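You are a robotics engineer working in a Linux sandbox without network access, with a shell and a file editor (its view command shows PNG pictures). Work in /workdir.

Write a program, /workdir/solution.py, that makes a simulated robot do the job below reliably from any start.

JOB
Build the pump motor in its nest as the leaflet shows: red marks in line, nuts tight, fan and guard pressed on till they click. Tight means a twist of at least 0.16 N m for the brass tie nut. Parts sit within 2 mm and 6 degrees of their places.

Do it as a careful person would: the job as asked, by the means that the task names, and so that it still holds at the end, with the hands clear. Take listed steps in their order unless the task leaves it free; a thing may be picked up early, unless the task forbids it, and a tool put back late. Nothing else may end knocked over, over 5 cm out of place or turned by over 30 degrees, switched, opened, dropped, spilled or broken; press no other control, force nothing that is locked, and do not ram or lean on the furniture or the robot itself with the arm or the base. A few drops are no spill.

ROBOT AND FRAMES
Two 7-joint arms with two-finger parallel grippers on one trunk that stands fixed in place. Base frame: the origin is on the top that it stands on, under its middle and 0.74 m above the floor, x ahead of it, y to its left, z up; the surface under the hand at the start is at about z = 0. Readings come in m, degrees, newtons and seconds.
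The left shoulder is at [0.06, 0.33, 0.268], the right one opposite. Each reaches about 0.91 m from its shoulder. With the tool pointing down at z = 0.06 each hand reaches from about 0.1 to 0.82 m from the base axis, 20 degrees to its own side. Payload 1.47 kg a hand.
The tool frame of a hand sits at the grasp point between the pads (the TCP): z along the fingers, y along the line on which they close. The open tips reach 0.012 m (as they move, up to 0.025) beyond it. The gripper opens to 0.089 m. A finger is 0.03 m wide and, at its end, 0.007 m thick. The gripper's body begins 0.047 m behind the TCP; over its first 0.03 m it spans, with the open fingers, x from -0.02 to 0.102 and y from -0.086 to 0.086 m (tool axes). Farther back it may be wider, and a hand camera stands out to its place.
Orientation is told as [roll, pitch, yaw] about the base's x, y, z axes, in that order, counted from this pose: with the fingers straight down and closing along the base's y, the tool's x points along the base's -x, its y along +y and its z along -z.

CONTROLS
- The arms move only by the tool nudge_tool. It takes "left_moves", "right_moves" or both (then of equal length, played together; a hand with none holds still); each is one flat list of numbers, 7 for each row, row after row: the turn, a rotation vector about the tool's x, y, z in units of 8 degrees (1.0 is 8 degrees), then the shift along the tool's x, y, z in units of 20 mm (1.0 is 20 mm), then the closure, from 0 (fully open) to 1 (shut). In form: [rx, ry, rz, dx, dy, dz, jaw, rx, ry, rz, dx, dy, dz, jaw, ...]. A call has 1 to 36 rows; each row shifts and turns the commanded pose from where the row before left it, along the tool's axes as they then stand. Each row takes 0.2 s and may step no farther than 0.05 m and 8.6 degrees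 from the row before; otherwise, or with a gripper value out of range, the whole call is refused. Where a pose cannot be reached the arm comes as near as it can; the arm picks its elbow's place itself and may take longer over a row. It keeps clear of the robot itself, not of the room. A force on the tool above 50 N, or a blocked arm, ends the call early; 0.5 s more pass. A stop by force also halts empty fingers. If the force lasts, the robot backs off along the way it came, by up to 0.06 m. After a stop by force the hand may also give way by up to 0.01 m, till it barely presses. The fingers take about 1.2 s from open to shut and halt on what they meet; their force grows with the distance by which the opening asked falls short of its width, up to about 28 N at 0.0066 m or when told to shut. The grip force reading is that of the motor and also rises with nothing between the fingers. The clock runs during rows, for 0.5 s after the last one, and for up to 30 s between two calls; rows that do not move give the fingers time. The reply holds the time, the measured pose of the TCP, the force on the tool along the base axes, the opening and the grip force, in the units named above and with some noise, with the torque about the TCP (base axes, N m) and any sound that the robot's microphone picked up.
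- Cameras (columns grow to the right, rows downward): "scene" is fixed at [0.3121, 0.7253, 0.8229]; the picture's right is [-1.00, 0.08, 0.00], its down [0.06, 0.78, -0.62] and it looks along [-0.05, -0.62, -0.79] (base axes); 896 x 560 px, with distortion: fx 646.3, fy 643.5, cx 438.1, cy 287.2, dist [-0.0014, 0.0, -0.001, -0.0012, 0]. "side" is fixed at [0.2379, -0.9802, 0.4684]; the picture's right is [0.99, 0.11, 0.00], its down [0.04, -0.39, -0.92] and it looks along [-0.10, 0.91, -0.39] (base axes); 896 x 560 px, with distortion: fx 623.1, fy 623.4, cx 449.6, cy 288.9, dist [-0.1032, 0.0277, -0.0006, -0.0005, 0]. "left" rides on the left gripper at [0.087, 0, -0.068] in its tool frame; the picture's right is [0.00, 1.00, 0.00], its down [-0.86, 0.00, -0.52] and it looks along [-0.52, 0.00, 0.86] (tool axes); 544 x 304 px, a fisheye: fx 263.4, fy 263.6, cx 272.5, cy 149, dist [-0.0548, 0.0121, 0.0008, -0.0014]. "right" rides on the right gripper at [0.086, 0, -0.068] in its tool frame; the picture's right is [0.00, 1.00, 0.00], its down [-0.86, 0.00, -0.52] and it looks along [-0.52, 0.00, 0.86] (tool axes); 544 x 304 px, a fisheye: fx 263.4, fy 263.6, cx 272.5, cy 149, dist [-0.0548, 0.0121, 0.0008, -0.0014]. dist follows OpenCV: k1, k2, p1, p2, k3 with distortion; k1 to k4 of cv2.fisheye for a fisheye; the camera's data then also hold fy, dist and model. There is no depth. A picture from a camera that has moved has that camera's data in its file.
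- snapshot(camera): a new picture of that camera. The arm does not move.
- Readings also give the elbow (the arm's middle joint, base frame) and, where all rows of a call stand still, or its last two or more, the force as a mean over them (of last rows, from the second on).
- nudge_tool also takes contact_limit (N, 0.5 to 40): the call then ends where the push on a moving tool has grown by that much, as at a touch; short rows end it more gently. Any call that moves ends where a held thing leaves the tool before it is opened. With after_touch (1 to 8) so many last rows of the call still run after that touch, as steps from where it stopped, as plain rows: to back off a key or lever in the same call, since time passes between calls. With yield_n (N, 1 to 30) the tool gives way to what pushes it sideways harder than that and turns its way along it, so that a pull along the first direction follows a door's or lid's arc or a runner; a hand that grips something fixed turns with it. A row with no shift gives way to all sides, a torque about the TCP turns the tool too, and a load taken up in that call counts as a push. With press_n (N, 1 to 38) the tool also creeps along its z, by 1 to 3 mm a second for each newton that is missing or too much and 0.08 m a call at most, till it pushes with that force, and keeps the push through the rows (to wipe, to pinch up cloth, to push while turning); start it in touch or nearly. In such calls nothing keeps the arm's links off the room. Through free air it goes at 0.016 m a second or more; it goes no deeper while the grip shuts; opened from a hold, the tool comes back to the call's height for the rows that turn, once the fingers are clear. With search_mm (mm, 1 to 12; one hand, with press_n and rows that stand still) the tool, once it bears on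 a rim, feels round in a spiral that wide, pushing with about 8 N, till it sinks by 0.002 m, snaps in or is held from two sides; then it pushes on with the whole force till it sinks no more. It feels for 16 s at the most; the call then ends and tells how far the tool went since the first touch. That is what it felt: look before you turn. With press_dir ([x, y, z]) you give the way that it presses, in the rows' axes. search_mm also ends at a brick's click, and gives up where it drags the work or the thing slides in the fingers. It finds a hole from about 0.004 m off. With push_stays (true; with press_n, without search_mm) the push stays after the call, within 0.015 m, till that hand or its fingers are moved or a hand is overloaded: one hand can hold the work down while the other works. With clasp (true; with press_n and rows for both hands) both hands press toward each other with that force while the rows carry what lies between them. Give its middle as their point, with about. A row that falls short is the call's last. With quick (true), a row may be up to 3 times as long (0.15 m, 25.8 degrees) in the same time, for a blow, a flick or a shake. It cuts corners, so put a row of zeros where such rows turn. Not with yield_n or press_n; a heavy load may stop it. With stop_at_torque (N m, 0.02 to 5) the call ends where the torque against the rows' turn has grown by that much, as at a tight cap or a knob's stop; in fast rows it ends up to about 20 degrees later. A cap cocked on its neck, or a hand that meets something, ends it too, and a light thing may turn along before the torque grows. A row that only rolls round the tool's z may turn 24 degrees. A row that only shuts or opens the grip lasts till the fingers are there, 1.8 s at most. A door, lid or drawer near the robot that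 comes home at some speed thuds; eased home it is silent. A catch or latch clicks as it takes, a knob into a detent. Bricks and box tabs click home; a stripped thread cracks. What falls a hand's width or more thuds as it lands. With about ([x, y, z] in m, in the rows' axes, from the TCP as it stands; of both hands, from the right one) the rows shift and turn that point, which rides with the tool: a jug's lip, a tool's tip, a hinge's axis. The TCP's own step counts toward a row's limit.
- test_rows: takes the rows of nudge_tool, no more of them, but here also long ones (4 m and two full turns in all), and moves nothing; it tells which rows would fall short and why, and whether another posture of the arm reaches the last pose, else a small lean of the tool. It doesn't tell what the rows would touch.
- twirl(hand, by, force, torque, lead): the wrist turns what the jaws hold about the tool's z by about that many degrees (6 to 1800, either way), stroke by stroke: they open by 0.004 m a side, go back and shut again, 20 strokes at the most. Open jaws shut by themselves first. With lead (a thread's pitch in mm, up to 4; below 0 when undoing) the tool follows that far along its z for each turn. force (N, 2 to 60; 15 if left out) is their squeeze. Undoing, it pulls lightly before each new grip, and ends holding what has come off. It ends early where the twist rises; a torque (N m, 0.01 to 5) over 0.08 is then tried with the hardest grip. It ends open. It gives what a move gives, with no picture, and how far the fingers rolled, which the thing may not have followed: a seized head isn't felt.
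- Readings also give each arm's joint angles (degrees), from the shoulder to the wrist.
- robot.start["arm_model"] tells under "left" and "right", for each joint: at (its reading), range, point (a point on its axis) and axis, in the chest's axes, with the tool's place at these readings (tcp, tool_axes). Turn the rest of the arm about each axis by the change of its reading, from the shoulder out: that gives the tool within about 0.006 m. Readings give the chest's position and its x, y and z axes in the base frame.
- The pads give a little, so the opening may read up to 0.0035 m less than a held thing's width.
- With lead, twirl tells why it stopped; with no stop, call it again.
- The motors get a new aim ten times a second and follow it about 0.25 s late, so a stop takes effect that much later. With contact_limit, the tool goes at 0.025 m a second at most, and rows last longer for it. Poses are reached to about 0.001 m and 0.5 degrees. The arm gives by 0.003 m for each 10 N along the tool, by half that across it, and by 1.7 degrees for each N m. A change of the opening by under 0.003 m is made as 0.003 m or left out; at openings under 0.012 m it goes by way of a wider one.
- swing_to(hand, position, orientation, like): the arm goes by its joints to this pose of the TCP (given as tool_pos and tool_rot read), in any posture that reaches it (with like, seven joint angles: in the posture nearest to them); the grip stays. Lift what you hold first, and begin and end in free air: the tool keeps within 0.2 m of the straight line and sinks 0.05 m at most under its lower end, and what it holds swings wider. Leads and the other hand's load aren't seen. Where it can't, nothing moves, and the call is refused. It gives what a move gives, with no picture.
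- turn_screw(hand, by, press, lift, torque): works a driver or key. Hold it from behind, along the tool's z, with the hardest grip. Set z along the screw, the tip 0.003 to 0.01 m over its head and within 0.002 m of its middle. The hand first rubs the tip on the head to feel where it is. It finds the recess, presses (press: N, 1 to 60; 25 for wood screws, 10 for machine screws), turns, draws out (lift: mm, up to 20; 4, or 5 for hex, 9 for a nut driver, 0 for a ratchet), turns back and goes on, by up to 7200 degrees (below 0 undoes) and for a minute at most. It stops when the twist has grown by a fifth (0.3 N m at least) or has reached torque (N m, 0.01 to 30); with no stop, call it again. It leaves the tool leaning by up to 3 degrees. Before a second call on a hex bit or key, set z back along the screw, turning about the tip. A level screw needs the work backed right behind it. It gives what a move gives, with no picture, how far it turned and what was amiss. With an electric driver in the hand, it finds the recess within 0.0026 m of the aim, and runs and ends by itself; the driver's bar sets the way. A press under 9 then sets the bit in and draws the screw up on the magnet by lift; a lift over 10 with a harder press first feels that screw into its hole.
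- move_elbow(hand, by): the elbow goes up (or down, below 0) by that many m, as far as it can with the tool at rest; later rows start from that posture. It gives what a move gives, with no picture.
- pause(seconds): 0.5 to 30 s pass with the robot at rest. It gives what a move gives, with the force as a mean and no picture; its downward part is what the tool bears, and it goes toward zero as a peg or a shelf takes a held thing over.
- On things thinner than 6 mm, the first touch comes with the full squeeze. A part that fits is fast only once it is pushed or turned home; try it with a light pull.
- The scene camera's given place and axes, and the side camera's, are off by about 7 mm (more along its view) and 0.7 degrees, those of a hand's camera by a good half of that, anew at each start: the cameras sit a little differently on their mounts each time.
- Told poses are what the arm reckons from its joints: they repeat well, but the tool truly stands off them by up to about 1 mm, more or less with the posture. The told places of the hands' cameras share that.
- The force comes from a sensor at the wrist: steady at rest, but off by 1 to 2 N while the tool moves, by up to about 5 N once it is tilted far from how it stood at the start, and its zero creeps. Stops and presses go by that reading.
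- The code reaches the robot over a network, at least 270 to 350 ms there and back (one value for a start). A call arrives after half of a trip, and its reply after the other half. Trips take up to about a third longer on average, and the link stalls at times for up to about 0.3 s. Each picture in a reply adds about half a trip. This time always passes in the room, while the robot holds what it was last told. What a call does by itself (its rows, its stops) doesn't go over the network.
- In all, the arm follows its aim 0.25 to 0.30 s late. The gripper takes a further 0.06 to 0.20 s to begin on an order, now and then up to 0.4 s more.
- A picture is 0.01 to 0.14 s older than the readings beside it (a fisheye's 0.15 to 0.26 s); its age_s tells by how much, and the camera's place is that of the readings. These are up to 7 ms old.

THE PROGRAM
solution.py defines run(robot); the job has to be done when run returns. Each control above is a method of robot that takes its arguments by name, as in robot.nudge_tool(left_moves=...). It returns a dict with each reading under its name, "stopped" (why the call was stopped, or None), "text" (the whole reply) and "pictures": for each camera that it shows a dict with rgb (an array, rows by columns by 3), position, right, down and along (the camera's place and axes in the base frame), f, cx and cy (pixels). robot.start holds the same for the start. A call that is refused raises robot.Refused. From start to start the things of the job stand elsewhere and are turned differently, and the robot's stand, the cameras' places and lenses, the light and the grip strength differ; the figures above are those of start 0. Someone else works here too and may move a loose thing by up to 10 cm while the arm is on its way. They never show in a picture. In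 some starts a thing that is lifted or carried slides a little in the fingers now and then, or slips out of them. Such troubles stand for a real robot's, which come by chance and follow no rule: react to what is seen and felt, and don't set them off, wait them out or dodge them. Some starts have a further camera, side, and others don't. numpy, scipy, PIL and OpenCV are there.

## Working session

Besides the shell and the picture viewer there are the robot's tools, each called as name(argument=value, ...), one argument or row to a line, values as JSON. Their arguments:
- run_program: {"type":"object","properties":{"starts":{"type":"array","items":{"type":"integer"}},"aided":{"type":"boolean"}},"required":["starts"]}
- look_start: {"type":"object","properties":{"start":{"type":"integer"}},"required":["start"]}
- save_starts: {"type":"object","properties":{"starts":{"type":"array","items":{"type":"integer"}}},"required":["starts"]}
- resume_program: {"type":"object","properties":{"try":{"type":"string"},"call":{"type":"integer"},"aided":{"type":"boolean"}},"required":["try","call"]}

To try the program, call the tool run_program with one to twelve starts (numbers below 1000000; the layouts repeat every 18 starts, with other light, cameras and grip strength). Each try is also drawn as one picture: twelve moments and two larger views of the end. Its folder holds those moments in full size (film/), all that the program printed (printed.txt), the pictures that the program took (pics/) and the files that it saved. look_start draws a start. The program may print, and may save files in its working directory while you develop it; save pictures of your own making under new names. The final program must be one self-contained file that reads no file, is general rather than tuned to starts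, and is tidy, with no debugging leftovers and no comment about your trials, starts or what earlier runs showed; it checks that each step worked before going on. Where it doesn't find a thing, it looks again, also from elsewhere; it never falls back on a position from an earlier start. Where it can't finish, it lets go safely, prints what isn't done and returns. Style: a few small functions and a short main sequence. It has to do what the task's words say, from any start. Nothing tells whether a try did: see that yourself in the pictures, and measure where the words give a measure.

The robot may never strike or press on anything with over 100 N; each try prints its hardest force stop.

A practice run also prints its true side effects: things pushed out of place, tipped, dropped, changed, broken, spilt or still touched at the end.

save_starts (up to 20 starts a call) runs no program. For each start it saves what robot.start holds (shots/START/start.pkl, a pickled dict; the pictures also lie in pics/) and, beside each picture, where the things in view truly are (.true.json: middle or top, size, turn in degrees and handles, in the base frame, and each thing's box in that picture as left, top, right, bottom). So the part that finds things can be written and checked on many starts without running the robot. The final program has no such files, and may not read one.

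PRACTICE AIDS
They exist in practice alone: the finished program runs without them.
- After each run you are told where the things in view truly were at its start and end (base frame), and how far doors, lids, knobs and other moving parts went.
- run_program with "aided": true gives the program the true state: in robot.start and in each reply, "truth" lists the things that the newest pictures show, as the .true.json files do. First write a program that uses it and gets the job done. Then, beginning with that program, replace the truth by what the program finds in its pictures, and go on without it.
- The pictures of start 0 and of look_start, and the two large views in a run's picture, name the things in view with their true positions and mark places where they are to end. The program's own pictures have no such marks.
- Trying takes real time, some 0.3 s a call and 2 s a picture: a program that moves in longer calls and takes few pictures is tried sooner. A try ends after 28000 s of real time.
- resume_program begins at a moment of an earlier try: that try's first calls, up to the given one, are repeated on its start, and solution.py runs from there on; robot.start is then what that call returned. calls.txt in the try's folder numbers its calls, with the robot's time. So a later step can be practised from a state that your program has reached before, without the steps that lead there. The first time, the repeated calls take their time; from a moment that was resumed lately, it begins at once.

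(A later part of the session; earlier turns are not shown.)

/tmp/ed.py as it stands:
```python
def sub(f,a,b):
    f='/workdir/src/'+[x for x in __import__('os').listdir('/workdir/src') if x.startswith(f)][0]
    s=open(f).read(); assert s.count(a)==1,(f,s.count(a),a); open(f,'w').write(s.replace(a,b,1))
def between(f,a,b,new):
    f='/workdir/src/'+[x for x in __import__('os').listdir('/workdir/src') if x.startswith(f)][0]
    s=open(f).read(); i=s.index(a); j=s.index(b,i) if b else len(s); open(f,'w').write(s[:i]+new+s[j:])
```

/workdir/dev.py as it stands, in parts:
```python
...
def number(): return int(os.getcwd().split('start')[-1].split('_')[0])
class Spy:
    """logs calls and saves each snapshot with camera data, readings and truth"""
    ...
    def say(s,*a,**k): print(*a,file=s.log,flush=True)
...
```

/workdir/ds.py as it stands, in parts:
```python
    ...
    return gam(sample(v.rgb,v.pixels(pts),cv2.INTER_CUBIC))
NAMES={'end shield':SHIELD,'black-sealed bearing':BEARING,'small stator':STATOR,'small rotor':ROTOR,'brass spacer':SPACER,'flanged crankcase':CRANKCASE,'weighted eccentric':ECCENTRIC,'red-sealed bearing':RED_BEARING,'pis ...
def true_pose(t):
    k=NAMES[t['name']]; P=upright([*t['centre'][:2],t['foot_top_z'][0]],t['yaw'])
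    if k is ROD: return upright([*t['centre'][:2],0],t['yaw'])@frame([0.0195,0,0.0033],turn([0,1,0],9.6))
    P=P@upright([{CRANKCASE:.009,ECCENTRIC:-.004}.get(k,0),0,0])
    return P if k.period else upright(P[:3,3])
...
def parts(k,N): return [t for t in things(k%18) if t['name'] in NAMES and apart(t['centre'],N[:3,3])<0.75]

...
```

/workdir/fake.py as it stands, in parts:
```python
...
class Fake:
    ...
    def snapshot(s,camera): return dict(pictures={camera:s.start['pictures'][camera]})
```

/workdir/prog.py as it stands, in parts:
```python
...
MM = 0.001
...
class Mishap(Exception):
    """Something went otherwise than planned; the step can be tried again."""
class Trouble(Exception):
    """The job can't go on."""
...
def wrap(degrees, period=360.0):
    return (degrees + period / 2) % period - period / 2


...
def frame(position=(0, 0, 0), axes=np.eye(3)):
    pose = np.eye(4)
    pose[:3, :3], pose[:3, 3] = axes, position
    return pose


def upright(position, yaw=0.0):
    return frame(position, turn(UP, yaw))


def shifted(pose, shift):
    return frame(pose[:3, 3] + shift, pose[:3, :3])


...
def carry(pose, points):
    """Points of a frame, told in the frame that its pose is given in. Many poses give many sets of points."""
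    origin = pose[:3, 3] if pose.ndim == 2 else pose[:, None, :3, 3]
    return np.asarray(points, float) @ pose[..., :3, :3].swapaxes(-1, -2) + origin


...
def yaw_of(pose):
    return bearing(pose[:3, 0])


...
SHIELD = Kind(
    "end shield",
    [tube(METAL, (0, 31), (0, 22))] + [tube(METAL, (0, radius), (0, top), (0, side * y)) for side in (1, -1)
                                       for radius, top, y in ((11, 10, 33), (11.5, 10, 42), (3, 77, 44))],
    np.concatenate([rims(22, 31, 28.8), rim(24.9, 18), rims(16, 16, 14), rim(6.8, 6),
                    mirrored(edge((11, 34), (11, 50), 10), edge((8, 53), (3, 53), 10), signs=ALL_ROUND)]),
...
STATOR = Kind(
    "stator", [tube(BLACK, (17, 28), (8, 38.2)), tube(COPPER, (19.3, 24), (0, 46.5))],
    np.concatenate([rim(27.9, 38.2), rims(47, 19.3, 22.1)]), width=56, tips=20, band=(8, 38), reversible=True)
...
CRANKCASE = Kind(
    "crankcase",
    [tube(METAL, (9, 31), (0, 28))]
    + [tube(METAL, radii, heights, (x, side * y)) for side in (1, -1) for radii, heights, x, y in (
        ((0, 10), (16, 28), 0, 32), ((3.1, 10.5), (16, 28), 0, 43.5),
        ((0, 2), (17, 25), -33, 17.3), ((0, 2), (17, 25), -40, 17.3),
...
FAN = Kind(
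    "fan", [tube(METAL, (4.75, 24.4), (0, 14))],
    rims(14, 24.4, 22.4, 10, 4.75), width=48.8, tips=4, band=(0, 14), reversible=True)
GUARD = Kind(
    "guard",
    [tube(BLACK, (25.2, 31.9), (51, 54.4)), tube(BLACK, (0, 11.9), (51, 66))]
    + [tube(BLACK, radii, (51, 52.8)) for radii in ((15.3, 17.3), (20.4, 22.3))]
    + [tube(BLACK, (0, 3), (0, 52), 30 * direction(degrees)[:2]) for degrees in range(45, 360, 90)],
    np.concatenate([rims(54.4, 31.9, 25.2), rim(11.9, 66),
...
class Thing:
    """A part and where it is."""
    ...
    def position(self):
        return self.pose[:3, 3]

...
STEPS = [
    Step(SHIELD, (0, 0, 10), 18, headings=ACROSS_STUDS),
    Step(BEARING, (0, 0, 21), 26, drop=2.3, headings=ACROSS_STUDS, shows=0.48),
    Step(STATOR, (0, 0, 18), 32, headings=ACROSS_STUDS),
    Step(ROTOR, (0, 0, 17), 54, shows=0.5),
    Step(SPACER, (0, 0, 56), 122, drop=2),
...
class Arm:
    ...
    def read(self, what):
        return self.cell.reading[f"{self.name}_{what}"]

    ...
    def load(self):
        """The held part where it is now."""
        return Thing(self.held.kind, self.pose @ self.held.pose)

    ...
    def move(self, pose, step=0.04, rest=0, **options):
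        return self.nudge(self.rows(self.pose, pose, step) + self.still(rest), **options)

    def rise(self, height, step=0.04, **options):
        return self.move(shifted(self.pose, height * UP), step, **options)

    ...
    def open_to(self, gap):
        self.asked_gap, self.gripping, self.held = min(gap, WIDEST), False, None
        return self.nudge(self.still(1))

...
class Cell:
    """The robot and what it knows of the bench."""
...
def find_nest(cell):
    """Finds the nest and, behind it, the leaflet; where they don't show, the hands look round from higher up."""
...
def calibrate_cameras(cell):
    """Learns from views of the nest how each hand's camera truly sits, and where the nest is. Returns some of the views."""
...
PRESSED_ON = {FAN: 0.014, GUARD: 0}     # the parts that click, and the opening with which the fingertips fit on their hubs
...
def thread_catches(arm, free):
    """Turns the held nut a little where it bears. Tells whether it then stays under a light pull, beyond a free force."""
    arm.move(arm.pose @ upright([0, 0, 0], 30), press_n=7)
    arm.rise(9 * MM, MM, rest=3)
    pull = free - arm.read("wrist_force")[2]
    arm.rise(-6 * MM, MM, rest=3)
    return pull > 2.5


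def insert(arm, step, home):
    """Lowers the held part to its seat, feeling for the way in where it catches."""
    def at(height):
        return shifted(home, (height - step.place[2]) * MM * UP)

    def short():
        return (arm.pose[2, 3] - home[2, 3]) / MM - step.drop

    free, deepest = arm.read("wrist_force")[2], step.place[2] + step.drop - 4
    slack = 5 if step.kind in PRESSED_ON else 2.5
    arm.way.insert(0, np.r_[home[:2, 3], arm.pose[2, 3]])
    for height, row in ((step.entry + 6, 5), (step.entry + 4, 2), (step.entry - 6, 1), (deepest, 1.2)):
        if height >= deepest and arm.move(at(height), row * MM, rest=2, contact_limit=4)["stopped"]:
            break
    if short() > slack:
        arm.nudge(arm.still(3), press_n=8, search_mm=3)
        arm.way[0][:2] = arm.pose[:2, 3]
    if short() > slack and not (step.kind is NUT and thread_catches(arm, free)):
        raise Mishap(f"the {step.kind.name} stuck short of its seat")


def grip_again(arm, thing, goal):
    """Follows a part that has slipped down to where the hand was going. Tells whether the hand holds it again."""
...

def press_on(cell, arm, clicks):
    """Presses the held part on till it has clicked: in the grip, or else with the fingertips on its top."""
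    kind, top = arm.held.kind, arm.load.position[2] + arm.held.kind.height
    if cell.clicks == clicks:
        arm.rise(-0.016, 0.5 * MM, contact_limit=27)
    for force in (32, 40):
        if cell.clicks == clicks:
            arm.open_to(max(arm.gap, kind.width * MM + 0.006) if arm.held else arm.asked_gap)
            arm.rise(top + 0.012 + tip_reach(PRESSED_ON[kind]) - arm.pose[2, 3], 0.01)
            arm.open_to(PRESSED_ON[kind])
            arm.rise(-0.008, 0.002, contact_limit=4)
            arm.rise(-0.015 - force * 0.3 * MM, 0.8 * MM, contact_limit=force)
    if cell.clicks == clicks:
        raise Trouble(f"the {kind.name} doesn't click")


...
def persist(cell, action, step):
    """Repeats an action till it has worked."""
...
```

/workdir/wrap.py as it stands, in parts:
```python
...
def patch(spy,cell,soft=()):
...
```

```bash
cd /workdir && for d in runs/035_* runs/036_*; do python - $d <<'E'
import sys
L=[l.split() for l in open(sys.argv[1]+'/calls.txt') if l[0].isdigit()]
L=L[-34:]
s=''
for a,b in zip(L,L[1:]):
    s+=' %s%.1f'%({'nudge_tool':'','snapshot':'S','swing_to':'W','test_rows':'T'}.get(b[3],b[3]),float(b[1])-float(a[1]))
print(sys.argv[1][-3:],s)
E
done; head -3 runs/036_start202/calls.txt; tail -5 runs/036_start202/calls.txt
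```

```text
181  1.0 S0.5 W2.1 W2.4 W1.3 1.0 S0.3 T3.5 T0.4 T0.3 T0.4 T0.7 T0.3 T0.4 T0.3 T0.4 W1.7 W2.1 W2.2 W2.1 W1.5 T0.4 1.0 S0.3 3.2 1.0 S0.4 2.0 W4.3 W2.1 W2.0 W2.2 W3.2
182  W2.1 T0.4 1.1 S0.4 3.5 1.1 S0.3 2.7 1.7 1.9 1.5 1.8 T0.3 4.6 W1.4 T0.3 1.1 S0.4 3.1 1.1 S0.4 4.1 1.8 3.3 1.6 6.5 1.5 1.9 1.7 1.1 S0.4 W2.8 W3.0
183  W3.0 T0.4 1.8 S0.2 3.4 1.0 S0.3 2.6 1.8 1.8 1.5 1.6 T0.3 6.3 W1.5 T0.3 1.0 S0.3 3.0 1.0 S0.3 4.0 1.5 3.2 1.3 5.9 1.4 1.8 1.6 1.1 S0.2 W2.9 W3.0
184  W8.3 1.1 S0.4 W7.5 W2.7 W2.6 1.2 S0.4 W7.3 1.2 S0.3 W8.1 W1.8 W1.4 1.1 S0.5 W9.2 W2.3 W2.2 W2.0 W2.6 W2.9 T0.3 W3.2 W3.0 W2.3 W2.4 T0.4 1.1 S0.4 W3.7 W3.4 W3.9
185  3.4 1.1 S0.4 2.5 1.7 1.9 1.5 1.7 T0.3 5.8 W1.2 T0.3 1.1 S0.3 2.9 1.1 S0.3 4.1 1.5 3.3 1.3 6.3 1.5 1.5 1.5 1.8 6.2 1.8 1.5 1.1 S0.4 W2.6 W2.3
186  1.1 S0.3 3.5 1.1 S0.3 2.6 1.7 1.9 1.5 1.7 1.1 T0.4 8.2 W1.7 T0.3 1.2 S0.3 2.9 1.1 S0.3 4.2 1.5 3.5 1.7 6.9 2.8 2.0 1.1 1.5 1.1 S0.3 W3.0 W3.4
187  1.9 1.5 1.7 T0.3 1.8 W1.3 4.0 W1.2 T0.4 1.0 S0.4 2.9 1.1 S0.3 4.1 1.5 3.5 1.7 6.9 2.7 1.5 1.7 1.6 6.9 2.6 1.3 1.5 1.1 S0.3 1.6 S0.3 W3.2 W3.3
188  W2.9 W2.9 T0.4 1.1 S0.3 3.4 1.1 S0.3 2.6 1.7 1.9 1.5 1.7 T0.4 6.3 W1.6 T0.3 1.1 S0.3 3.1 1.0 S0.3 2.9 20.1 6.9 2.8 2.0 1.2 2.5 1.1 S0.4 W3.0 W3.3
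189  1.1 S0.3 3.5 2.0 S0.3 2.7 1.8 1.9 1.5 1.7 T0.5 1.8 W1.1 3.9 W1.3 T0.3 1.1 S0.4 2.9 1.2 S0.4 4.2 1.6 3.5 1.7 7.0 1.7 1.9 1.6 1.2 S0.5 W2.9 W3.3
190  S0.3 W21.7 1.1 S0.3 W22.4 1.0 S0.4 W18.4 1.1 S0.4 W20.0 1.1 S0.3 W21.4 1.1 S0.3 W20.5 1.0 S0.4 W20.6 1.1 S0.4 W19.3 1.1 S0.3 W18.3 1.2 S0.4 W17.6 1.1 S0.3 W20.5 W2.3
191  3.4 1.0 S0.4 2.5 1.8 1.9 1.5 1.7 T0.3 1.8 W1.0 3.7 W1.2 T0.3 2.7 1.1 S0.3 3.0 1.1 S0.3 4.0 1.5 3.5 1.8 6.1 1.3 1.9 1.4 1.1 S0.3 1.7 W2.8 W3.2
192  W2.1 T0.4 1.1 S0.3 3.4 1.1 S0.3 2.6 1.6 1.9 1.5 1.7 T0.4 5.5 W1.4 T0.3 1.0 S0.4 3.1 1.0 S0.4 4.0 1.7 3.3 1.5 6.3 1.3 1.9 1.5 1.0 S0.3 W2.9 W2.3
193  T0.3 1.0 S0.4 3.3 1.1 S0.3 2.6 1.9 1.8 1.4 1.7 T0.3 1.9 W1.0 5.9 W1.6 T0.4 1.0 S0.3 2.8 1.0 S0.3 2.8 5.8 6.0 1.4 2.0 1.0 1.5 1.0 S0.3 W2.8 W3.1
194  3.4 1.1 S0.4 2.7 1.7 1.9 1.5 1.7 T0.4 1.9 W1.1 4.9 W1.6 4.7 W1.7 T0.3 1.1 S0.4 3.2 1.1 S0.3 4.1 1.5 3.3 1.6 6.5 1.3 2.1 1.4 1.1 S0.4 W2.9 W3.3
195  1.2 S0.4 3.4 1.1 S0.4 2.5 1.7 2.0 1.6 1.8 T0.3 3.8 W1.3 T0.3 1.2 S0.4 2.9 1.2 S0.4 4.0 1.5 3.6 1.6 6.9 2.5 1.9 1.1 1.8 1.1 S0.4 W3.4 W2.2 W3.0
196  W2.7 T0.4 1.8 S0.3 3.3 1.1 S0.4 2.4 1.9 1.8 1.4 1.7 T0.3 4.9 W1.3 T0.4 1.0 S0.3 2.8 1.0 S0.3 4.0 1.5 3.4 1.7 6.0 1.2 1.8 1.4 1.1 S0.3 W2.5 W2.3
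197  1.9 S0.3 3.2 1.1 S0.2 2.5 1.6 1.9 1.4 1.6 T0.3 1.7 W1.1 7.6 W1.8 T0.2 1.3 S0.2 3.0 1.1 S0.3 3.9 1.4 3.5 1.6 7.2 1.5 1.8 1.7 1.0 S0.3 W3.7 W3.3
198  1.1 S0.4 3.4 1.2 S0.3 2.6 1.7 2.0 1.5 1.7 T0.4 1.8 W1.1 3.9 W1.3 T0.4 1.1 S0.3 2.9 1.2 S0.4 4.0 1.7 3.2 1.8 6.9 1.3 1.9 1.7 1.1 S0.4 W3.0 W3.4
199  T0.3 1.8 S0.4 3.4 1.0 S0.4 2.5 1.7 1.9 1.4 1.7 T0.3 1.6 W1.4 5.6 W1.2 T0.4 1.1 S0.3 3.1 1.0 S0.3 2.8 4.7 6.9 2.3 1.8 1.1 1.7 1.0 S0.4 W2.8 W2.5
200  W2.0 T0.3 1.1 S0.3 3.4 1.0 S0.4 2.5 1.8 2.1 1.5 1.7 T0.3 4.5 W1.3 T0.3 1.1 S0.3 3.1 1.0 S0.4 4.0 1.4 3.5 1.4 6.6 1.2 2.0 1.6 1.1 S0.4 W2.7 W2.3
201  W2.4 T0.3 1.2 S0.4 3.4 1.2 S0.3 2.5 1.7 1.9 1.5 1.7 T0.4 6.3 W1.6 T0.3 1.1 S0.3 3.1 1.2 S0.3 4.1 1.7 3.4 1.7 6.2 1.3 1.9 1.6 1.1 S0.5 W2.8 W2.5
202  1.7 1.8 1.5 1.6 T0.3 1.7 W1.1 3.6 W1.2 T0.3 1.1 S0.2 2.8 1.1 S0.3 4.0 1.7 3.3 6.4 1.8 1.5 1.6 1.9 6.1 1.1 1.2 1.1 1.8 6.5 1.6 1.5 W2.5 W2.6
203  3.3 1.2 S0.4 2.5 1.7 1.8 1.6 1.6 T0.4 5.8 W1.1 T0.3 1.1 S0.4 3.0 1.1 S0.3 4.1 1.4 3.4 1.5 6.1 1.8 1.5 1.7 1.9 5.9 1.8 1.7 1.1 S0.4 W2.5 W2.2
204  T0.3 1.1 S0.3 3.4 1.1 S0.3 2.5 1.7 2.0 1.5 1.6 T0.3 8.1 W1.8 T0.4 1.1 S0.4 3.0 1.1 S0.3 4.1 1.7 3.0 17.4 6.9 2.5 1.8 1.2 1.5 1.1 S0.4 W3.2 W2.6
1 3.5 s swing_to
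2 6.4 s swing_to
3 10.1 s swing_to
905 1909.2 s nudge_tool
906 1910.8 s nudge_tool
907 1912.3 s nudge_tool
908 1914.8 s swing_to
909 1917.4 s swing_to
```

```bash
cd /workdir && tail -22 runs/031_start164/log.txt | cut -c1-250; grep -n "def move" -A28 src/p4*; grep -n "def rise" -A6 src/p4*;  grep -n "def nudge" -A26 src/p4*
```

```text
1086 2319.3 nudge l  p[279.9 200.8 225.1] r[0.1 0.0 119.1] F[0.66 -0.06 -0.09] g23.9  
1087 snap left lineguard
MOTOR 0.52 [ 1.3 -0.3] 0.2
MOTOR 0.53 [ 0.1 -0.3] -0.1
HOME [280.4 200.9 155. ]
1088 2323.8 nudge l contact=4 p[279.8 201.1 168.8] r[0.1 0.0 119.1] F[0.87 0.06 -0.1] g23.9  
1089 2325.3 nudge l contact=4 p[280.3 200.9 167.1] r[0.1 0.0 119.6] F[0.7 -0.18 0.05] g23.9  
1090 2328.6 nudge l contact=4 p[280.6 200.4 158.2] r[-0.1 -0.4 119.2] F[0.3 -0.2 0.8] g23.9  stopped in row 12 (left hand): the force on the tool changed by as much as was asked; the commanded pose now lies on the row's line, as far along as the tool
1091 2346.1 nudge l press_n=8 search_=3 p[282.0 200.7 155.1] r[0.2 -0.4 119.0] F[-0.76 0.92 7.95] g23.6  the left tool went since the first touch: [0.0011, 0.0006, -0.0011]
1092 2351.6 nudge l contact=27 p[281.8 200.9 153.7] r[0.4 -0.5 119.4] F[-1.9 1.2 2.9] g23.6  heard: snap | stopped in row 23 (left hand): the force on the tool changed by as much as was asked; the commanded pose now lies on the row's line, as far alo
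1093 2354.2 nudge l  p[281.1 200.7 153.2] r[0.2 -0.4 119.5] F[0.13 -0.13 0.45] g29.6  
1094 2356.1 nudge l  p[282.6 200.9 225.7] r[0.1 -0.3 119.5] F[0.4 -0.2 0.0] g29.6  
1095 2357.2 nudge l  p[280.6 200.3 224.4] r[0.2 -0.4 119.5] F[0.6 0.2 0.4] g29.6  
1096 2358.8 nudge l  p[257.0 240.5 225.3] r[0.1 -0.3 119.4] F[0.4 -0.2 0.7] g29.6  
1097 2359.9 nudge l  p[257.1 240.2 225.2] r[0.1 -0.4 119.5] F[0.48 -0.08 0.34] g29.6  
1098 snap left seatguard
MOTOR 0.31 [0.7 0.3] 0.3
SEATED guard True TRUE shiel 0.2,-0.6 z10 y-0 t0; black 0.2,-0.6 z21 y15 t0; black 0.2,-0.6 z72 y150 t0; stato 0.2,-0.6 z18 y-57 t0; rotor 0.2,-0.6 z17 y-11 t0; space 0.9,0.1 z56 y-67 t0; crank -0.0,-0.2 z51 y-1 t0; eccen -0.3,0.2 z80 y-0 t0; red -3.
PRINT built
== end at call 1098 cpu 280
1099 2362.9 swing l  p[314.4 510.6 322.9] r[0.1 -0.3 -162.6] F[0.7 0.0 0.6] g29.6 q[-35 -32 0 131 0 82 -18] 
1100 2365.2 swing l  p[22.5 748.7 380.2] r[-0.1 0.1 -84.9] F[1.0 0.1 0.3] g29.6 q[-91 -10 -3 103 -1 87 1] 
38:def moved_balls(pose, balls):
39-    return np.column_stack([carry(pose, balls[:, :3]), balls[:, 3]])
40-
41-
42-class Arm:
43-    """One arm: its readings, its kinematics and its plain moves."""
44-
45-    def __init__(self, cell, name):
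46-        self.cell, self.name = cell, name
47-        start = cell.robot.start
48-        model = start["arm_model"][name]
49-        chest = frame(start["chest position"], np.array(start["chest axes"]).T)
50-        self.at, self.limits = np.array(model["at"]), np.array(model["range"])
51-        self.points, self.axes = carry(chest, model["point"]), np.array(model["axis"]) @ chest[:3, :3].T
52-        self.tool = chest @ frame(model["tcp"], np.array(model["tool_axes"]).T)
53-        self.shoulder = self.points[0]
54-        self.side = np.sign(self.shoulder[1])
55-        self.asked_gap = WIDEST
56-        self.mount = inv(self.pose) @ told_place(start["pictures"][name])
57-        self.held, self.way = None, []      # the part in the tool's frame; the points that lead back up to free air
58-        self.source = None                  # the way by which the held part was taken
59-        self.parked = self.gripping = False
60-
61-    def read(self, what):
62-        return self.cell.reading[f"{self.name}_{what}"]
63-
64-    @property
65-    def pose(self):
66-        turned = Rotation.from_euler("xyz", self.read("tool_rot"), degrees=True)
--
166:    def move(self, pose, step=0.04, rest=0, **options):
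167-        return self.nudge(self.rows(self.pose, pose, step) + self.still(rest), **options)
168-
169-    def rise(self, height, step=0.04, **options):
170-        return self.move(shifted(self.pose, height * UP), step, **options)
171-
172-    def rows_through(self, poses, *row):
173-        return [value for start, end in itertools.pairwise(poses) for value in self.rows(start, end, *row)]
174-
175-    def sweep(self, joints, count):
176-        """Poses on the way of a swing to a posture."""
177-        return [self.chain(each)[0] for each in np.linspace(self.joints, joints, count)]
178-
179-    def glide(self, joints):
180-        """Goes gently along the way of a swing, as it should with a part in hand. Tells whether nothing stopped it."""
181-        rows = self.rows_through(self.sweep(joints, 2 + int(np.abs(joints - self.joints).max() / 6)), 0.018)
182-        return not any(self.nudge(rows[first:first + CALL_SIZE])["stopped"] for first in range(0, len(rows), CALL_SIZE))
183-
184-    def can_follow(self, poses, *row):
185-        rows = self.rows_through([self.pose, *poses], *row)
186-        return "fall short" not in self.cell.robot.test_rows(**{f"{self.name}_moves": rows})["text"]
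187-
188-    def may_follow(self, joints, poses):
189-        """False where it can be told from here that the arm couldn't follow some poses from a posture."""
190-        sweep = self.sweep(joints, 10)[1:]
191-        return self.can_follow(sweep + poses, 1, 90) or not self.can_follow(sweep, 1, 90)
192-
193-    def descend(self, poses):
194-        """Follows poses down from free air, and keeps the way back."""
169:    def rise(self, height, step=0.04, **options):
170-        return self.move(shifted(self.pose, height * UP), step, **options)
171-
172-    def rows_through(self, poses, *row):
173-        return [value for start, end in itertools.pairwise(poses) for value in self.rows(start, end, *row)]
174-
175-    def sweep(self, joints, count):
163:    def nudge(self, rows, **options):
164-        return self.cell.call("nudge_tool", **{f"{self.name}_moves": rows}, **options)
165-
166-    def move(self, pose, step=0.04, rest=0, **options):
167-        return self.nudge(self.rows(self.pose, pose, step) + self.still(rest), **options)
168-
169-    def rise(self, height, step=0.04, **options):
170-        return self.move(shifted(self.pose, height * UP), step, **options)
171-
172-    def rows_through(self, poses, *row):
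173-        return [value for start, end in itertools.pairwise(poses) for value in self.rows(start, end, *row)]
174-
175-    def sweep(self, joints, count):
176-        """Poses on the way of a swing to a posture."""
177-        return [self.chain(each)[0] for each in np.linspace(self.joints, joints, count)]
178-
179-    def glide(self, joints):
180-        """Goes gently along the way of a swing, as it should with a part in hand. Tells whether nothing stopped it."""
181-        rows = self.rows_through(self.sweep(joints, 2 + int(np.abs(joints - self.joints).max() / 6)), 0.018)
182-        return not any(self.nudge(rows[first:first + CALL_SIZE])["stopped"] for first in range(0, len(rows), CALL_SIZE))
183-
184-    def can_follow(self, poses, *row):
185-        rows = self.rows_through([self.pose, *poses], *row)
186-        return "fall short" not in self.cell.robot.test_rows(**{f"{self.name}_moves": rows})["text"]
187-
188-    def may_follow(self, joints, poses):
189-        """False where it can be told from here that the arm couldn't follow some poses from a posture."""
```

```bash
cd /workdir && python - <<'E'
import glob,re
for f in sorted(glob.glob('runs/0[23]*/log.txt')):
    t=open(f).read()
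    for tag in ('guard',):
        i=t.rfind('snap left line'+tag); j=t.rfind('snap right line'+tag); i=max(i,j)
        if i<0: continue
        seg=t[i:].split('\n')
        h=[l for l in seg if l.startswith('HOME')]
        if not h: continue
        H=[float(x) for x in re.findall(r'-?[\d.]+',h[0])]
        out=[]
        for l in seg:
            m=re.search(r'nudge . (contact=\d+|press_n\S+ search_=3) p\[(\S+) (\S+) (\S+)\].*F\[(\S+) (\S+) (\S+)\]',l)
            if m:
                p=[float(m[k]) for k in (2,3,4)]
                if p[2]-H[2]<12 or 'stopped' in l: out.append('%s%s z%.1f xy(%.1f,%.1f) F%.0f%s'%(m[1].replace('contact=','c').replace('press_n=8 search_=3','SRCH'),'!' if 'stopped' in l else '',p[2]-H[2],p[0]-H[0],p[1]-H[1],float(m[7]),' SNAP' if 'heard' in l else ''))
        print(f[5:8],f[14:17],' | '.join(out))
E
```

```text
024 126 c4 z11.7 xy(-0.2,0.4) F1 | c4 z2.2 xy(-0.2,-0.4) F1 | c4! z1.7 xy(0.0,-0.5) F2 | c27 z0.4 xy(1.3,-2.0) F27 SNAP
024 128 c4 z2.0 xy(0.4,0.0) F0 | c4! z1.6 xy(0.6,-0.2) F1 | c27! z0.1 xy(0.2,-0.3) F1 SNAP
024 129 c4 z11.7 xy(0.3,0.4) F-1 | c4 z1.7 xy(0.6,0.2) F-1 | c4! z1.2 xy(0.9,0.0) F-0 | c27! z-0.3 xy(0.9,-0.2) F-0 SNAP
024 136 c4 z11.9 xy(0.3,-0.2) F1 | c4 z2.4 xy(0.0,0.1) F1 | c4! z2.2 xy(0.2,0.4) F2 | c27! z0.5 xy(0.8,0.5) F2 SNAP
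024 137 c4 z2.0 xy(0.2,-0.5) F0 | c4! z1.5 xy(0.4,-0.4) F1 | c27! z-0.2 xy(0.5,-0.4) F0 SNAP
024 138 c4 z1.9 xy(0.6,0.3) F-1 | c4! z1.2 xy(0.0,0.1) F-0 | c27! z-0.4 xy(0.1,0.5) F0 SNAP
024 141 c4 z11.6 xy(-0.1,-0.5) F1 | c4 z1.6 xy(-0.2,-0.5) F1 | c4! z1.5 xy(-0.2,-0.6) F2 | c27 z0.2 xy(0.1,-2.6) F22 SNAP
024 142 c4 z2.2 xy(0.6,-0.5) F-0 | c4! z0.9 xy(0.4,-0.2) F0 | c27! z1.3 xy(1.7,1.2) F3 | c32! z9.9 xy(0.5,0.5) F1 SNAP
027 144 c4 z3.0 xy(-0.2,0.9) F0 | c4! z0.9 xy(-0.2,0.6) F1 | c27! z-0.8 xy(-0.2,-0.3) F1 SNAP
027 145 c4 z11.8 xy(-0.4,0.3) F0 | c4 z2.0 xy(0.1,0.0) F0 | c4! z2.0 xy(0.0,-0.2) F1 | c27 z0.8 xy(0.8,-2.7) F22 SNAP
027 146 c4 z11.9 xy(0.1,-0.4) F0 | c4 z1.9 xy(0.1,-0.2) F0 | c4! z0.8 xy(0.4,-0.4) F1 | c27! z1.1 xy(0.9,-1.5) F4 | c32! z10.6 xy(0.1,-0.8) F1 SNAP
027 149 c4 z2.6 xy(0.0,0.2) F-1 | c4! z1.4 xy(0.1,0.1) F-0 | c27! z-0.2 xy(0.3,0.3) F1 SNAP
027 150 c4 z1.8 xy(0.3,0.0) F2 | c4! z1.7 xy(0.5,-0.3) F2 | c27 z0.4 xy(1.1,-2.0) F24 SNAP
027 152 c4 z2.6 xy(-0.6,-0.3) F0 | c4! z1.5 xy(-0.9,-0.4) F1 | c27 z-0.1 xy(-0.4,-2.5) F23 SNAP
027 158 c4 z11.8 xy(-0.1,0.9) F0 | c4 z1.9 xy(-0.3,-0.7) F0 | c4! z1.5 xy(-0.1,-0.6) F2 | c27! z-0.4 xy(-0.3,-1.6) F3 SNAP
027 161 c4 z2.2 xy(-0.3,0.1) F1 | c4! z1.8 xy(-0.3,0.1) F1 | c27 z0.3 xy(1.2,-2.4) F25 SNAP
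031 164 c4! z3.2 xy(0.2,-0.5) F1 | SRCH z0.1 xy(1.6,-0.2) F8 | c27! z-1.3 xy(1.4,0.0) F3 SNAP
031 166 c4 z1.0 xy(0.6,0.3) F1 | c4! z1.0 xy(0.6,0.2) F1 | c27! z-0.4 xy(0.4,-0.2) F-0 SNAP
031 167 c4 z1.4 xy(-0.4,0.1) F-1 | c4! z1.3 xy(-0.2,0.0) F0 | c27! z-1.3 xy(0.4,0.0) F-0 SNAP
031 171 c4 z2.3 xy(-0.1,0.6) F0 | c4! z1.5 xy(-0.6,0.3) F1 | c27! z-0.4 xy(0.5,0.8) F2 SNAP
031 173 c4! z3.7 xy(0.8,0.0) F2 | SRCH z0.6 xy(1.3,0.0) F6 | c27! z-1.1 xy(1.1,-0.6) F2 SNAP
031 175 c4! z44.3 xy(-0.2,0.8) F0 | SRCH z1.8 xy(-1.4,-0.3) F7 | c27! z0.4 xy(0.1,-0.7) F2 SNAP
031 176 c4 z2.7 xy(-0.1,0.0) F0 | c4! z1.4 xy(-0.1,-0.5) F1 | c27! z-0.6 xy(-0.4,-0.7) F1 SNAP
031 177 c4 z2.4 xy(0.3,-0.7) F-0 | c4! z1.6 xy(0.3,-0.4) F1 | c27 z-0.1 xy(-0.5,-1.8) F21 SNAP
031 178 c4! z2.9 xy(0.3,0.6) F2 | SRCH z0.0 xy(1.7,2.8) F9 | c27! z0.6 xy(2.4,3.3) F6 | c4 z11.9 xy(0.8,3.6) F2 | c32! z9.0 xy(1.9,3.8) F3 SNAP
```

```bash
cd /workdir && sed -n 193,250p src/p4*; grep -n "def call" -B32 -A32 src/p5*; sed -n 136,142p src/p3_*; cat wrap.py | head -120
```

```text
    def descend(self, poses):
        """Follows poses down from free air, and keeps the way back."""
        for pose in poses:
            self.way.insert(0, self.pose[:3, 3])
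            stopped = self.off(pose) > 2 * MM and self.move(pose, 5 * MM, contact_limit=10)["stopped"]
            if stopped or self.off(pose) > 5 * MM:
                raise Mishap(f"the {self.name} hand was held up on its way down")

    def withdraw(self, but=0):
        """Goes back up to free air the way it came, but for its last so many legs."""
        while len(self.way) > but:
            pose = frame(self.way[0], self.pose[:3, :3])
            for _ in range(2):
                if self.off(pose) < 2 * MM or not self.move(pose, 0.015)["stopped"]:
                    break
            self.way.pop(0)

    def open_to(self, gap):
        self.asked_gap, self.gripping, self.held = min(gap, WIDEST), False, None
        return self.nudge(self.still(1))

    def grip(self):
        self.gripping = True
        self.nudge(self.still(2))
        self.asked_gap = self.gap

    def check_hold(self):
        """Notices when the held part has slipped out."""
        if self.held and self.gap < self.asked_gap - 4 * MM:
            load, held, self.held = self.load, self.held, None
            self.nudge(self.still(6))
            self.asked_gap = self.gap
            if self.gap < 3 * MM or self.way:
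                self.cell.lost.append(load)
                self.open_to(load.kind.width * MM + 0.006)
                raise Mishap(f"the {load.kind.name} slipped out of the fingers")
            self.held = held

    def look(self):
        """A picture from the hand's camera, once the arm has come to rest."""
        self.nudge(self.still(1))
        picture = self.cell.robot.snapshot(camera=self.name)["pictures"][self.name]
        return View(picture, self)

26-
27-def around(balls):
28-    """Cylinders round balls."""
29-    x, y, z, radius = balls.T
30-    return np.column_stack([x, y, radius, z - radius, z + radius])
31-
32-
33-def visible(points, eye, cylinders):
34-    """Which of some points no cylinder hides from an eye."""
35-    rays = points + np.linspace(0.01, 0.8, 40)[:, None, None] * (eye - points)
36-    room = distance_to(np.c_[rays.reshape(-1, 3), np.zeros(rays.size // 3)], cylinders)
37-    return room.reshape(len(rays), -1).min(0) > 0.5 * MM
38-
39-
40-class Cell:
41-    """The robot and what it knows of the bench."""
42-
43-    def __init__(self, robot):
44-        self.robot, self.reading = robot, robot.start
45-        self.arms = [Arm(self, name) for name in ("left", "right")]
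46-        self.nest = self.leaflet = self.motor = None
47-        self.things = []        # the loose parts whose places are known
48-        self.lost = []          # where parts were last that have to be looked for
49-        self.built = []         # the parts that are home
50-        self.spoilt = []        # arms and tool poses with which a grasp failed
51-        self.blanks = []        # places where the fingers shut on nothing
52-        self.refused = []       # arms and places that they couldn't swing to
53-        self.doubts = 0         # how often the part in question didn't show where it was thought to be
54-        self.clicks = 0
55-        self.shown = None       # the latest view of the motor past an empty hand
56-        self.covered = np.ones(CHART.shape[:2], np.float32)     # 0 where the bench was seen bare
57-
58:    def call(self, control, **arguments):
59-        self.reading = getattr(self.robot, control)(**arguments)
60-        self.clicks += "snap" in self.reading["text"].partition("heard")[2]
61-        for arm in self.arms:
62-            arm.check_hold()
63-        return self.reading
64-
65-    def other(self, arm):
66-        return self.arms[arm is self.arms[0]]
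67-
68-    @property
69-    def ceiling(self):
70-        """The height that clears every loose part, wherever it stands."""
71-        return max(step.kind.height for step in STEPS[min(len(self.built), len(STEPS) - 1):]) + 6 * MM
72-
73-    def lose(self, thing):
74-        self.things.remove(thing)
75-        self.lost.append(thing)
76-
77-    def step_of(self, kind):
78-        return next(step for step in STEPS[len(self.built):] if step.kind is kind)
79-
80-    def obstacles(self, things=(), arm=None):
81-        """Cylinders for the robot's stand and some things. A swinging arm keeps off its own foot, and well off the other."""
82-        feet = [ARM_FOOT + [*each.shoulder[:2], (0.015 if each is arm else 0.04) * bool(arm), 0, 0] for each in self.arms]
83-        return np.concatenate([MAST] + feet + [thing.cylinders for thing in things])
84-
85-    def shunned(self, arm):
86-        """Cylinders for what the robot keeps an arm clear of even in slow moves."""
87-        return np.concatenate([MAST, np.concatenate([ARM_FOOT, UPPER_ARM]) + [*self.other(arm).shoulder[:2], 0, 0, 0]])
88-
89-    def others(self, thing=None):
90-        return [each for each in self.things + self.built if each is not thing]
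                    mirrored(edge((10.5, 8.4), (18.5, 16.4), 53), edge((16.4, 18.5), (8.4, 10.5), 53), signs=ALL_ROUND)]),
    width=24, tips=56, band=(55, 66), ledge=54.4, period=90, hole=SHADE,
    other_hold=dict(width=63.8, band=(51, 54.4), headings=(0, 90, 180, 270), ledge=-99))


@dataclass(eq=False, frozen=True)
class Thing:
"""development wrapper: logs what prog.py does, with the truth beside it when aided"""
import os,sys,time,json,pickle,traceback,numpy as np
import prog
from prog import *
from dev import Spy,number
from ds import NAMES,true_pose
KINDS={k.name:k for k in NAMES.values()}
VERIFY=()
class P(pickle.Pickler):
    def persistent_id(s,o): return o.name if isinstance(o,Kind) else None
class U(pickle.Unpickler):
    def persistent_load(s,i): return KINDS[i]
def short(k): return k.name.replace('-sealed bearing','').split()[-1][:5]
def save(cell,name):
    spy,rd=cell.robot,cell.reading; cell.robot=cell.reading=None; sh=cell.shown; cell.shown=None
    P(open(f'my/ck_{name}.pkl','wb')).dump((spy.n,cell)); cell.robot,cell.reading,cell.shown=spy,rd,sh; spy.say(f'== {name} at call {spy.n} cpu {time.process_time():.0f}')
def patch(spy,cell,soft=()):
    say=spy.say; known={}
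    def err(t):
        if t is None: return ''
        s=f'{short(t.kind)} [{t.position[0]*1e3:.1f} {t.position[1]*1e3:.1f} {t.position[2]*1e3:.1f}] y{yaw_of(t.pose):.0f} t{tilt_of(t.pose):.0f}'
        T=[x for x in spy.seen if NAMES.get(x['name']) is t.kind]
        if not T: return s
        x=min(T,key=lambda x:apart(x['centre'],t.centre)); Q=true_pose(x); d=(t.position-Q[:3,3])*1e3
        return s+f" ERR {d[0]:.1f},{d[1]:.1f},{d[2]:.1f}"+(f" y{wrap(yaw_of(t.pose)-yaw_of(Q),t.kind.period):.1f}" if t.kind.period else '')+(f" truetilt {x['tilt']} c{x['centre']}" if x['tilt']>2 and not(t.kind is ROD and x['tilt']<12) else '')
    def hook(name,before=None,after=None):
        f=getattr(prog,name)
        def g(*a,**k):
            if before: before(*a,**k)
            r=f(*a,**k)
            if after:
                o=after(r,*a,**k)
                if o is not None: return o
            return r
        setattr(prog,name,g)
    def tag(s): spy.tag=s.replace(' ','')
    hook('calibrate_cameras',lambda c:(say('nest',c.nest[:2,3].round(3),round(yaw_of(c.nest)),'leaflet',c.leaflet[:2,3].round(3),round(yaw_of(c.leaflet))),tag('cal')))
    hook('calibrate',after=lambda r,V,N:say('CAL',len(V),r[1][:2,3].round(4),round(yaw_of(r[1]),1),round(r[2],2)))
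    hook('take_stock',lambda c,v:(save(c,'stock'),tag('survey')))
    hook('inspect',lambda c,k,s,w:tag('insp'+short(k)),lambda r,c,k,s,w:say('INSPECT',short(k),s[:2].round(3),f'{r[0]:.2f}',err(r[1])))
    hook('locate',after=lambda r,*a:say('LOCATED',err(r)))
    hook('confirm',lambda c,t,f:say('CONFIRM',f'{f[0]:.2f}',err(f[1])))
    hook('take',lambda c,t:tag('take'+short(t.kind)),lambda r,c,t:say('TAKEN',r.way.arm.name,err(r.way.arm.load)))
    hook('reach_over',after=lambda r,c,w:over(r[1],c,r[0]))
    over=(lambda r,c,t:say('OVER',short(t.kind),r.way.arm.name,'rank',r.rank,'lean',round(lean_of(r.way.goal[2,:3])),'heading',round(yaw_of(r.way.goal)),'crowd',round(c.crowding(moved_balls(r.way.goal,hand_shape(approach_gap(t.kind)))),2)))
    hook('set_aside',lambda c,a:tag('aside'+short(a.held.kind)))
    hook('line_up',lambda c,w:tag('line'+short(STEPS[min(len(c.built),14)].kind)))
    hook('mark_angle',after=lambda r,c,v:say('MARK',round(r,1),'true',[round(wrap(t['yaw']-yaw_of(c.nest)+90),1) for n in ('weighted eccentric','flanged crankcase') for t in spy.seen if t['name']==n]))
    def after_tight(r,c,s):
        say('TIGHT',r)
        if number() in VERIFY:
            arm=prog.reach_in(c,s,[grasp_of(NUT,tool_pose([0,0,0],0)[:3,:3],[])],approach_gap(NUT))
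            say('VERIFY',c.call('twirl',hand=arm.name,by=90,force=15,torque=0.17,lead=1.0)['text'][-300:]); arm.open_to(arm.gap); arm.withdraw()
    hook('tighten',after=after_tight)
    hook('step_back',lambda c,a:tag('seat'+short(STEPS[min(len(c.built),14)].kind)))
    hook('sight_motor',after=lambda r,c,v,h=None:say('MOTOR',f'{r[0]:.2f}',((r[1]-c.motor)[:2,3]*1e3).round(1),round(yaw_of(r[1])-yaw_of(c.motor),1)))
    hook('insert',lambda a,s,h:say('HOME',(h[:3,3]*1e3).round(1)))
    def after_seated(r,c,v,s,**k):
        out=[]
        for t in spy.seen:
            if t['name'] in NAMES and apart(t['centre'],c.motor[:3,3])<0.06:
                q=carry(inv(c.motor),true_pose(t)[:3,3] if t['name']!='piston rod' else t['centre'])*1e3
                out.append(f"{short(NAMES[t['name']])} {q[0]:.1f},{q[1]:.1f} z{t['foot_top_z'][0]*1e3:.0f} y{wrap(t['yaw']-yaw_of(c.motor)):.0f} t{t['tilt']}")
        say('SEATED',short(s.kind),r,'TRUE','; '.join(out))
        if 'seated' in soft and not k: return True
    hook('seated',after=after_seated)
    hook('persist',lambda c,a,s:save(c,f's{STEPS.index(s)}') if a is prog.fit else None)
    hook('clear_hands',lambda c:save(c,'end'))
    def pr(*a): say('PRINT',*a); print(*a)
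    prog.print=pr
def main(robot,soft=(),steps=None):
    name='new'
    if robot.start['clock']>0:
        name=json.load(open('/workdir/resume.json'))[str(number())]
        n,cell=U(open(name,'rb')).load(); spy=cell.robot=Spy(robot,n); cell.reading=robot.start; cell.__dict__.setdefault('blanks',[])
    else:
        spy=Spy(robot); cell=Cell(spy)
    patch(spy,cell,soft)
    try:
        if name=='new': prog.find_nest(cell); prog.take_stock(cell,prog.calibrate_cameras(cell))
        for step in STEPS[len(cell.built):steps]: prog.assemble(cell,step)
        prog.print('built')
    except (Trouble,Mishap,robot.Refused) as t: prog.print('STOPPED',t,len(cell.built))
    except Exception: spy.say(traceback.format_exc()); raise
    prog.clear_hands(cell)
```

```bash
cd /workdir && cp -r src src_old10 && cp solution.py solution_036.py && python - <<'E'
from ed import *
sub('p8_','''    slack = 5 if step.kind in PRESSED_ON else 2.5
''','''    slack = 5 if step.kind is FAN else 2.5
''')
sub('p8_','''def press_on(cell, arm, clicks):
    """Presses the held part on till it has clicked: in the grip, or else with the fingertips on its top."""
    kind, top = arm.held.kind, arm.load.position[2] + arm.held.kind.height
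''','''def comes_off(arm, held, pose):
    """Grips a part again where the hand held it, and pulls lightly. Tells whether it follows."""
    arm.rise(0.008, 0.004)
    arm.open_to(held.kind.width * MM + 0.006)
    if not grip_again(arm, Thing(held.kind, arm.pose @ held.pose), pose):
        raise Trouble(f"the {held.kind.name} neither clicks nor can be gripped")
    if not arm.rise(0.012, MM, contact_limit=4)["stopped"]:
        return True
    arm.move(pose, MM, contact_limit=4)
    return False


def press_on(cell, arm, clicks):
    """Presses the held part on till it has clicked: in the grip, or else with the fingertips on its top."""
    held, pose, kind, top = arm.held, arm.pose, arm.held.kind, arm.load.position[2] + arm.held.kind.height
''')
sub('p8_','''    if cell.clicks == clicks:
        raise Trouble(f"the {kind.name} doesn't click")
''','''    if cell.clicks == clicks and comes_off(arm, held, pose):
        raise Mishap(f"the {kind.name} doesn't click")
''')
E
sh build.sh; cat dev.py | head -60; cat lay.py; cat > solution.py <<'E'
import sys
sys.path.insert(0,'/workdir')
import wrap as W, prog, numpy as np, traceback
from prog import *
from dev import Spy,number
from ds import NAMES,true_pose,parts
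OFFS={900:(1.8,0,0),901:(0,1.8,0),913:(1.4,1.4,0),918:(-2.2,0,0),919:(0,0,6),931:(-1.3,1.3,3)}
def run(robot):
    spy=Spy(robot); cell=Cell(spy); W.patch(spy,cell,('seated',)); say=spy.say
    Cell.ceiling=0.112
    prog.STEPS[:]=[s for s in STEPS if s.kind in (SHIELD,STATOR,CRANKCASE,GUARD)]
    W.STEPS=prog.STEPS+[prog.STEPS[-1]]*12
    def tru():
        spy.snapshot(camera='scene')
        return '; '.join(f"{t['name'][-5:]} {(carry(inv(cell.motor),true_pose(t)[:3,3])*1e3).round(1)} y{wrap(t['yaw']-yaw_of(cell.motor),90):.1f} t{t['tilt']}" for t in spy.seen if t['name'] in('four-legged guard','flanged crankcase'))
    real=prog.insert; first=[1]
    def insert(arm,step,home):
        if step.kind is not GUARD or not first: return real(arm,step,home)
        first.pop()
        arm.way.insert(0, np.r_[home[:2, 3], arm.pose[2, 3]])
        def at(dx,dy,yaw,z):
            p=upright([0,0,0],yaw); p=frame(home[:3,3],p[:3,:3]@home[:3,:3]); return shifted(p,np.array([dx,dy,z])*MM)
        arm.move(at(0,0,0,11),5*MM,contact_limit=4)
        for o in [(0,0,0),(1.5,0,0),(-1.5,0,0),(0,1.5,0),(0,-1.5,0),(3,0,0),(-3,0,0),(0,3,0),(0,-3,0),(0,0,6),(0,0,-6),OFFS[number()]]:
            arm.move(at(*o,10),2*MM)
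            r=arm.move(at(*o,-4),1*MM,rest=2,contact_limit=4)
            say('PROBE',o,((arm.pose-home)[:3,3]*1e3).round(1),np.round(arm.read('wrist_force'),1),np.round(arm.read('moment'),2))
            if o!=OFFS[number()]: arm.rise(home[2,3]+0.010-arm.pose[2,3],2*MM)
        say('TRU',tru())
    prog.insert=insert
    realc=prog.comes_off
    def comes_off(*a):
        say('NOCLICK',tru()); r=realc(*a); say('COMES',r); return r
    prog.comes_off=comes_off
    try:
        prog.find_nest(cell); prog.calibrate_cameras(cell)
        cell.things=[Thing(NAMES[t['name']],true_pose(t)) for t in parts(number(),cell.nest)]
        for step in prog.STEPS: prog.persist(cell,prog.fit,step)
        say('TRU',tru()); print('built')
    except (Trouble,Mishap,robot.Refused) as t: print('STOPPED',t)
    except Exception: say(traceback.format_exc()); raise
E
python -c "import solution"
```

```text
import os, json, time, pickle, numpy as np
from PIL import Image
np.set_printoptions(precision=4,suppress=True,linewidth=200)
CAP=510
def number(): return int(os.getcwd().split('start')[-1].split('_')[0])
class Spy:
    """logs calls and saves each snapshot with camera data, readings and truth"""
    def __init__(s,robot,n=0):
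        s.robot=robot; s.start=robot.start; s.Refused=robot.Refused; s.last=robot.start; s.n=n; s.tag=''
        s.note(robot.start); os.makedirs('my',exist_ok=True); s.log=open('log.txt','w')
        pickle.dump(robot.start,open('my/start.pkl','wb'))
    def note(s,r):
        s.seen=r.get('truth') or s.__dict__.get('seen',[])
    def say(s,*a,**k): print(*a,file=s.log,flush=True)
    def __getattr__(s,name):
        if name.startswith('__'): raise AttributeError(name)
        def call(**kw):
            try: r=getattr(s.robot,name)(**kw)
            except s.Refused as e:
                s.say(f'- {name} REFUSED',str(e)[:200],{k:np.round(v,3).tolist() for k,v in kw.items() if k in('position','like')}); raise
            s.n+=1; s.note(r)
            if r.get('clock',0)>CAP: s.say('CAPPED'); raise SystemExit
            if name=='snapshot':
                pic=r['pictures'][kw['camera']]
                d=dict(picture=pic,camera=kw['camera'],read={k:v for k,v in s.last.items() if k not in('pictures','text','arm_model','truth')},truth=r.get('truth'),tag=s.tag)
                pickle.dump(d,open(f'my/{s.n:04d}_{s.tag}.pkl','wb')); s.say(f'{s.n} snap {kw["camera"]} {s.tag}')
            elif name=='test_rows': s.say(f'{s.n} test',r['text'][:330])
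            else:
                s.last=r; h=kw.get('hand') or ('left' if 'left_moves' in kw else 'right')
                opt=' '.join(f'{k[:7]}={np.round(v,4).tolist() if not isinstance(v,(str,bool)) else v}' for k,v in kw.items() if k not in('hand','left_moves','right_moves','position','orientation','like'))
                known=('clock','left_','right_','chest','left joints','right joints','truth')
                extra=[l for l in r['text'].split('\n') if not l.startswith(known)]
                f=lambda v:' '.join(map(str,v))
                s.say(f"{s.n} {r['clock']} {name[:5]} {h[0]} {opt} p[{f(np.round(np.array(r[h+'_tool_pos'])*1000,1))}] r[{f(r[h+'_tool_rot'])}] F[{f(r.get(h+'_mean force',r[h+'_wrist_force']))}] g{r[h+'_finger_gap']*1000:.1f}",
                      'q[%s]'%f(np.round(r[h+'_joint angles']).astype(int)) if name=='swing_to' or abs(r[h+'_joint angles'][2])>12 else '',' | '.join(extra)[:420])
            return r
        return call
def save(cell,name):
    spy=cell.robot; cell.robot=None; rd=cell.reading; cell.reading=None
    pickle.dump((spy.n,cell),open(f'my/ck_{name}.pkl','wb')); cell.robot=spy; cell.reading=rd; spy.say(f'== {name} at call {spy.n}')
def resume(robot):
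    """resume.json: {start number: checkpoint file}"""
    if robot.start['clock']==0: return None
    n,cell=pickle.load(open(json.load(open('/workdir/resume.json'))[str(number())],'rb'))
    cell.robot=Spy(robot,n); cell.reading=robot.start
    return cell
from devlib import *
import json
def things(k):
    T={}
    for f in glob.glob(f'/workdir/shots/{k}/pics/*.true.json'):
        for t in json.load(open(f))['things']: T[(t['name'],tuple(t['centre']))]=t
    return list(T.values())
if __name__=='__main__':
  ims=[]
  for k in range(18):
    c=load(f'shots/{k}/pics/000_scene.png')
    res=0.004;W,H=400,280
    im=plane(c,[0.3,0,0],[0,-1,0],[-1,0,0],W,H,res,cv2.INTER_AREA).copy()
    def px(p): return (int(-p[1]/res+W/2),int(-(p[0]-0.3)/res+H/2))
    for t in things(k):
        box=cv2.boxPoints(((t['centre'][0],t['centre'][1]),(t['size'][0],t['size'][1]),t['yaw']))
        cv2.polylines(im,[np.array([px(b) for b in box])],True,(255,255,0),1)
    for s in(-1,1):
        cv2.circle(im,px([0.06,0.33*s]),int(0.21/res),(255,0,0),1); cv2.circle(im,px([0.06,0.33*s]),int(0.72/res),(255,0,255),1)
    cv2.circle(im,px([0,0]),int(0.045/res),(0,255,255),1)
    cv2.putText(im,str(k),(5,20),0,0.7,(255,255,255),2)
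    ims.append(im)
  sheet(ims,5,'v/a.png')
```

```bash
cd /workdir && sed -i 's/^CAP=510/CAP=760/' dev.py && sed -i 's/919:(0,0,6)/919:(0.5,0,7)/' solution.py && python -c "import solution"
```

```text
(no output)
```

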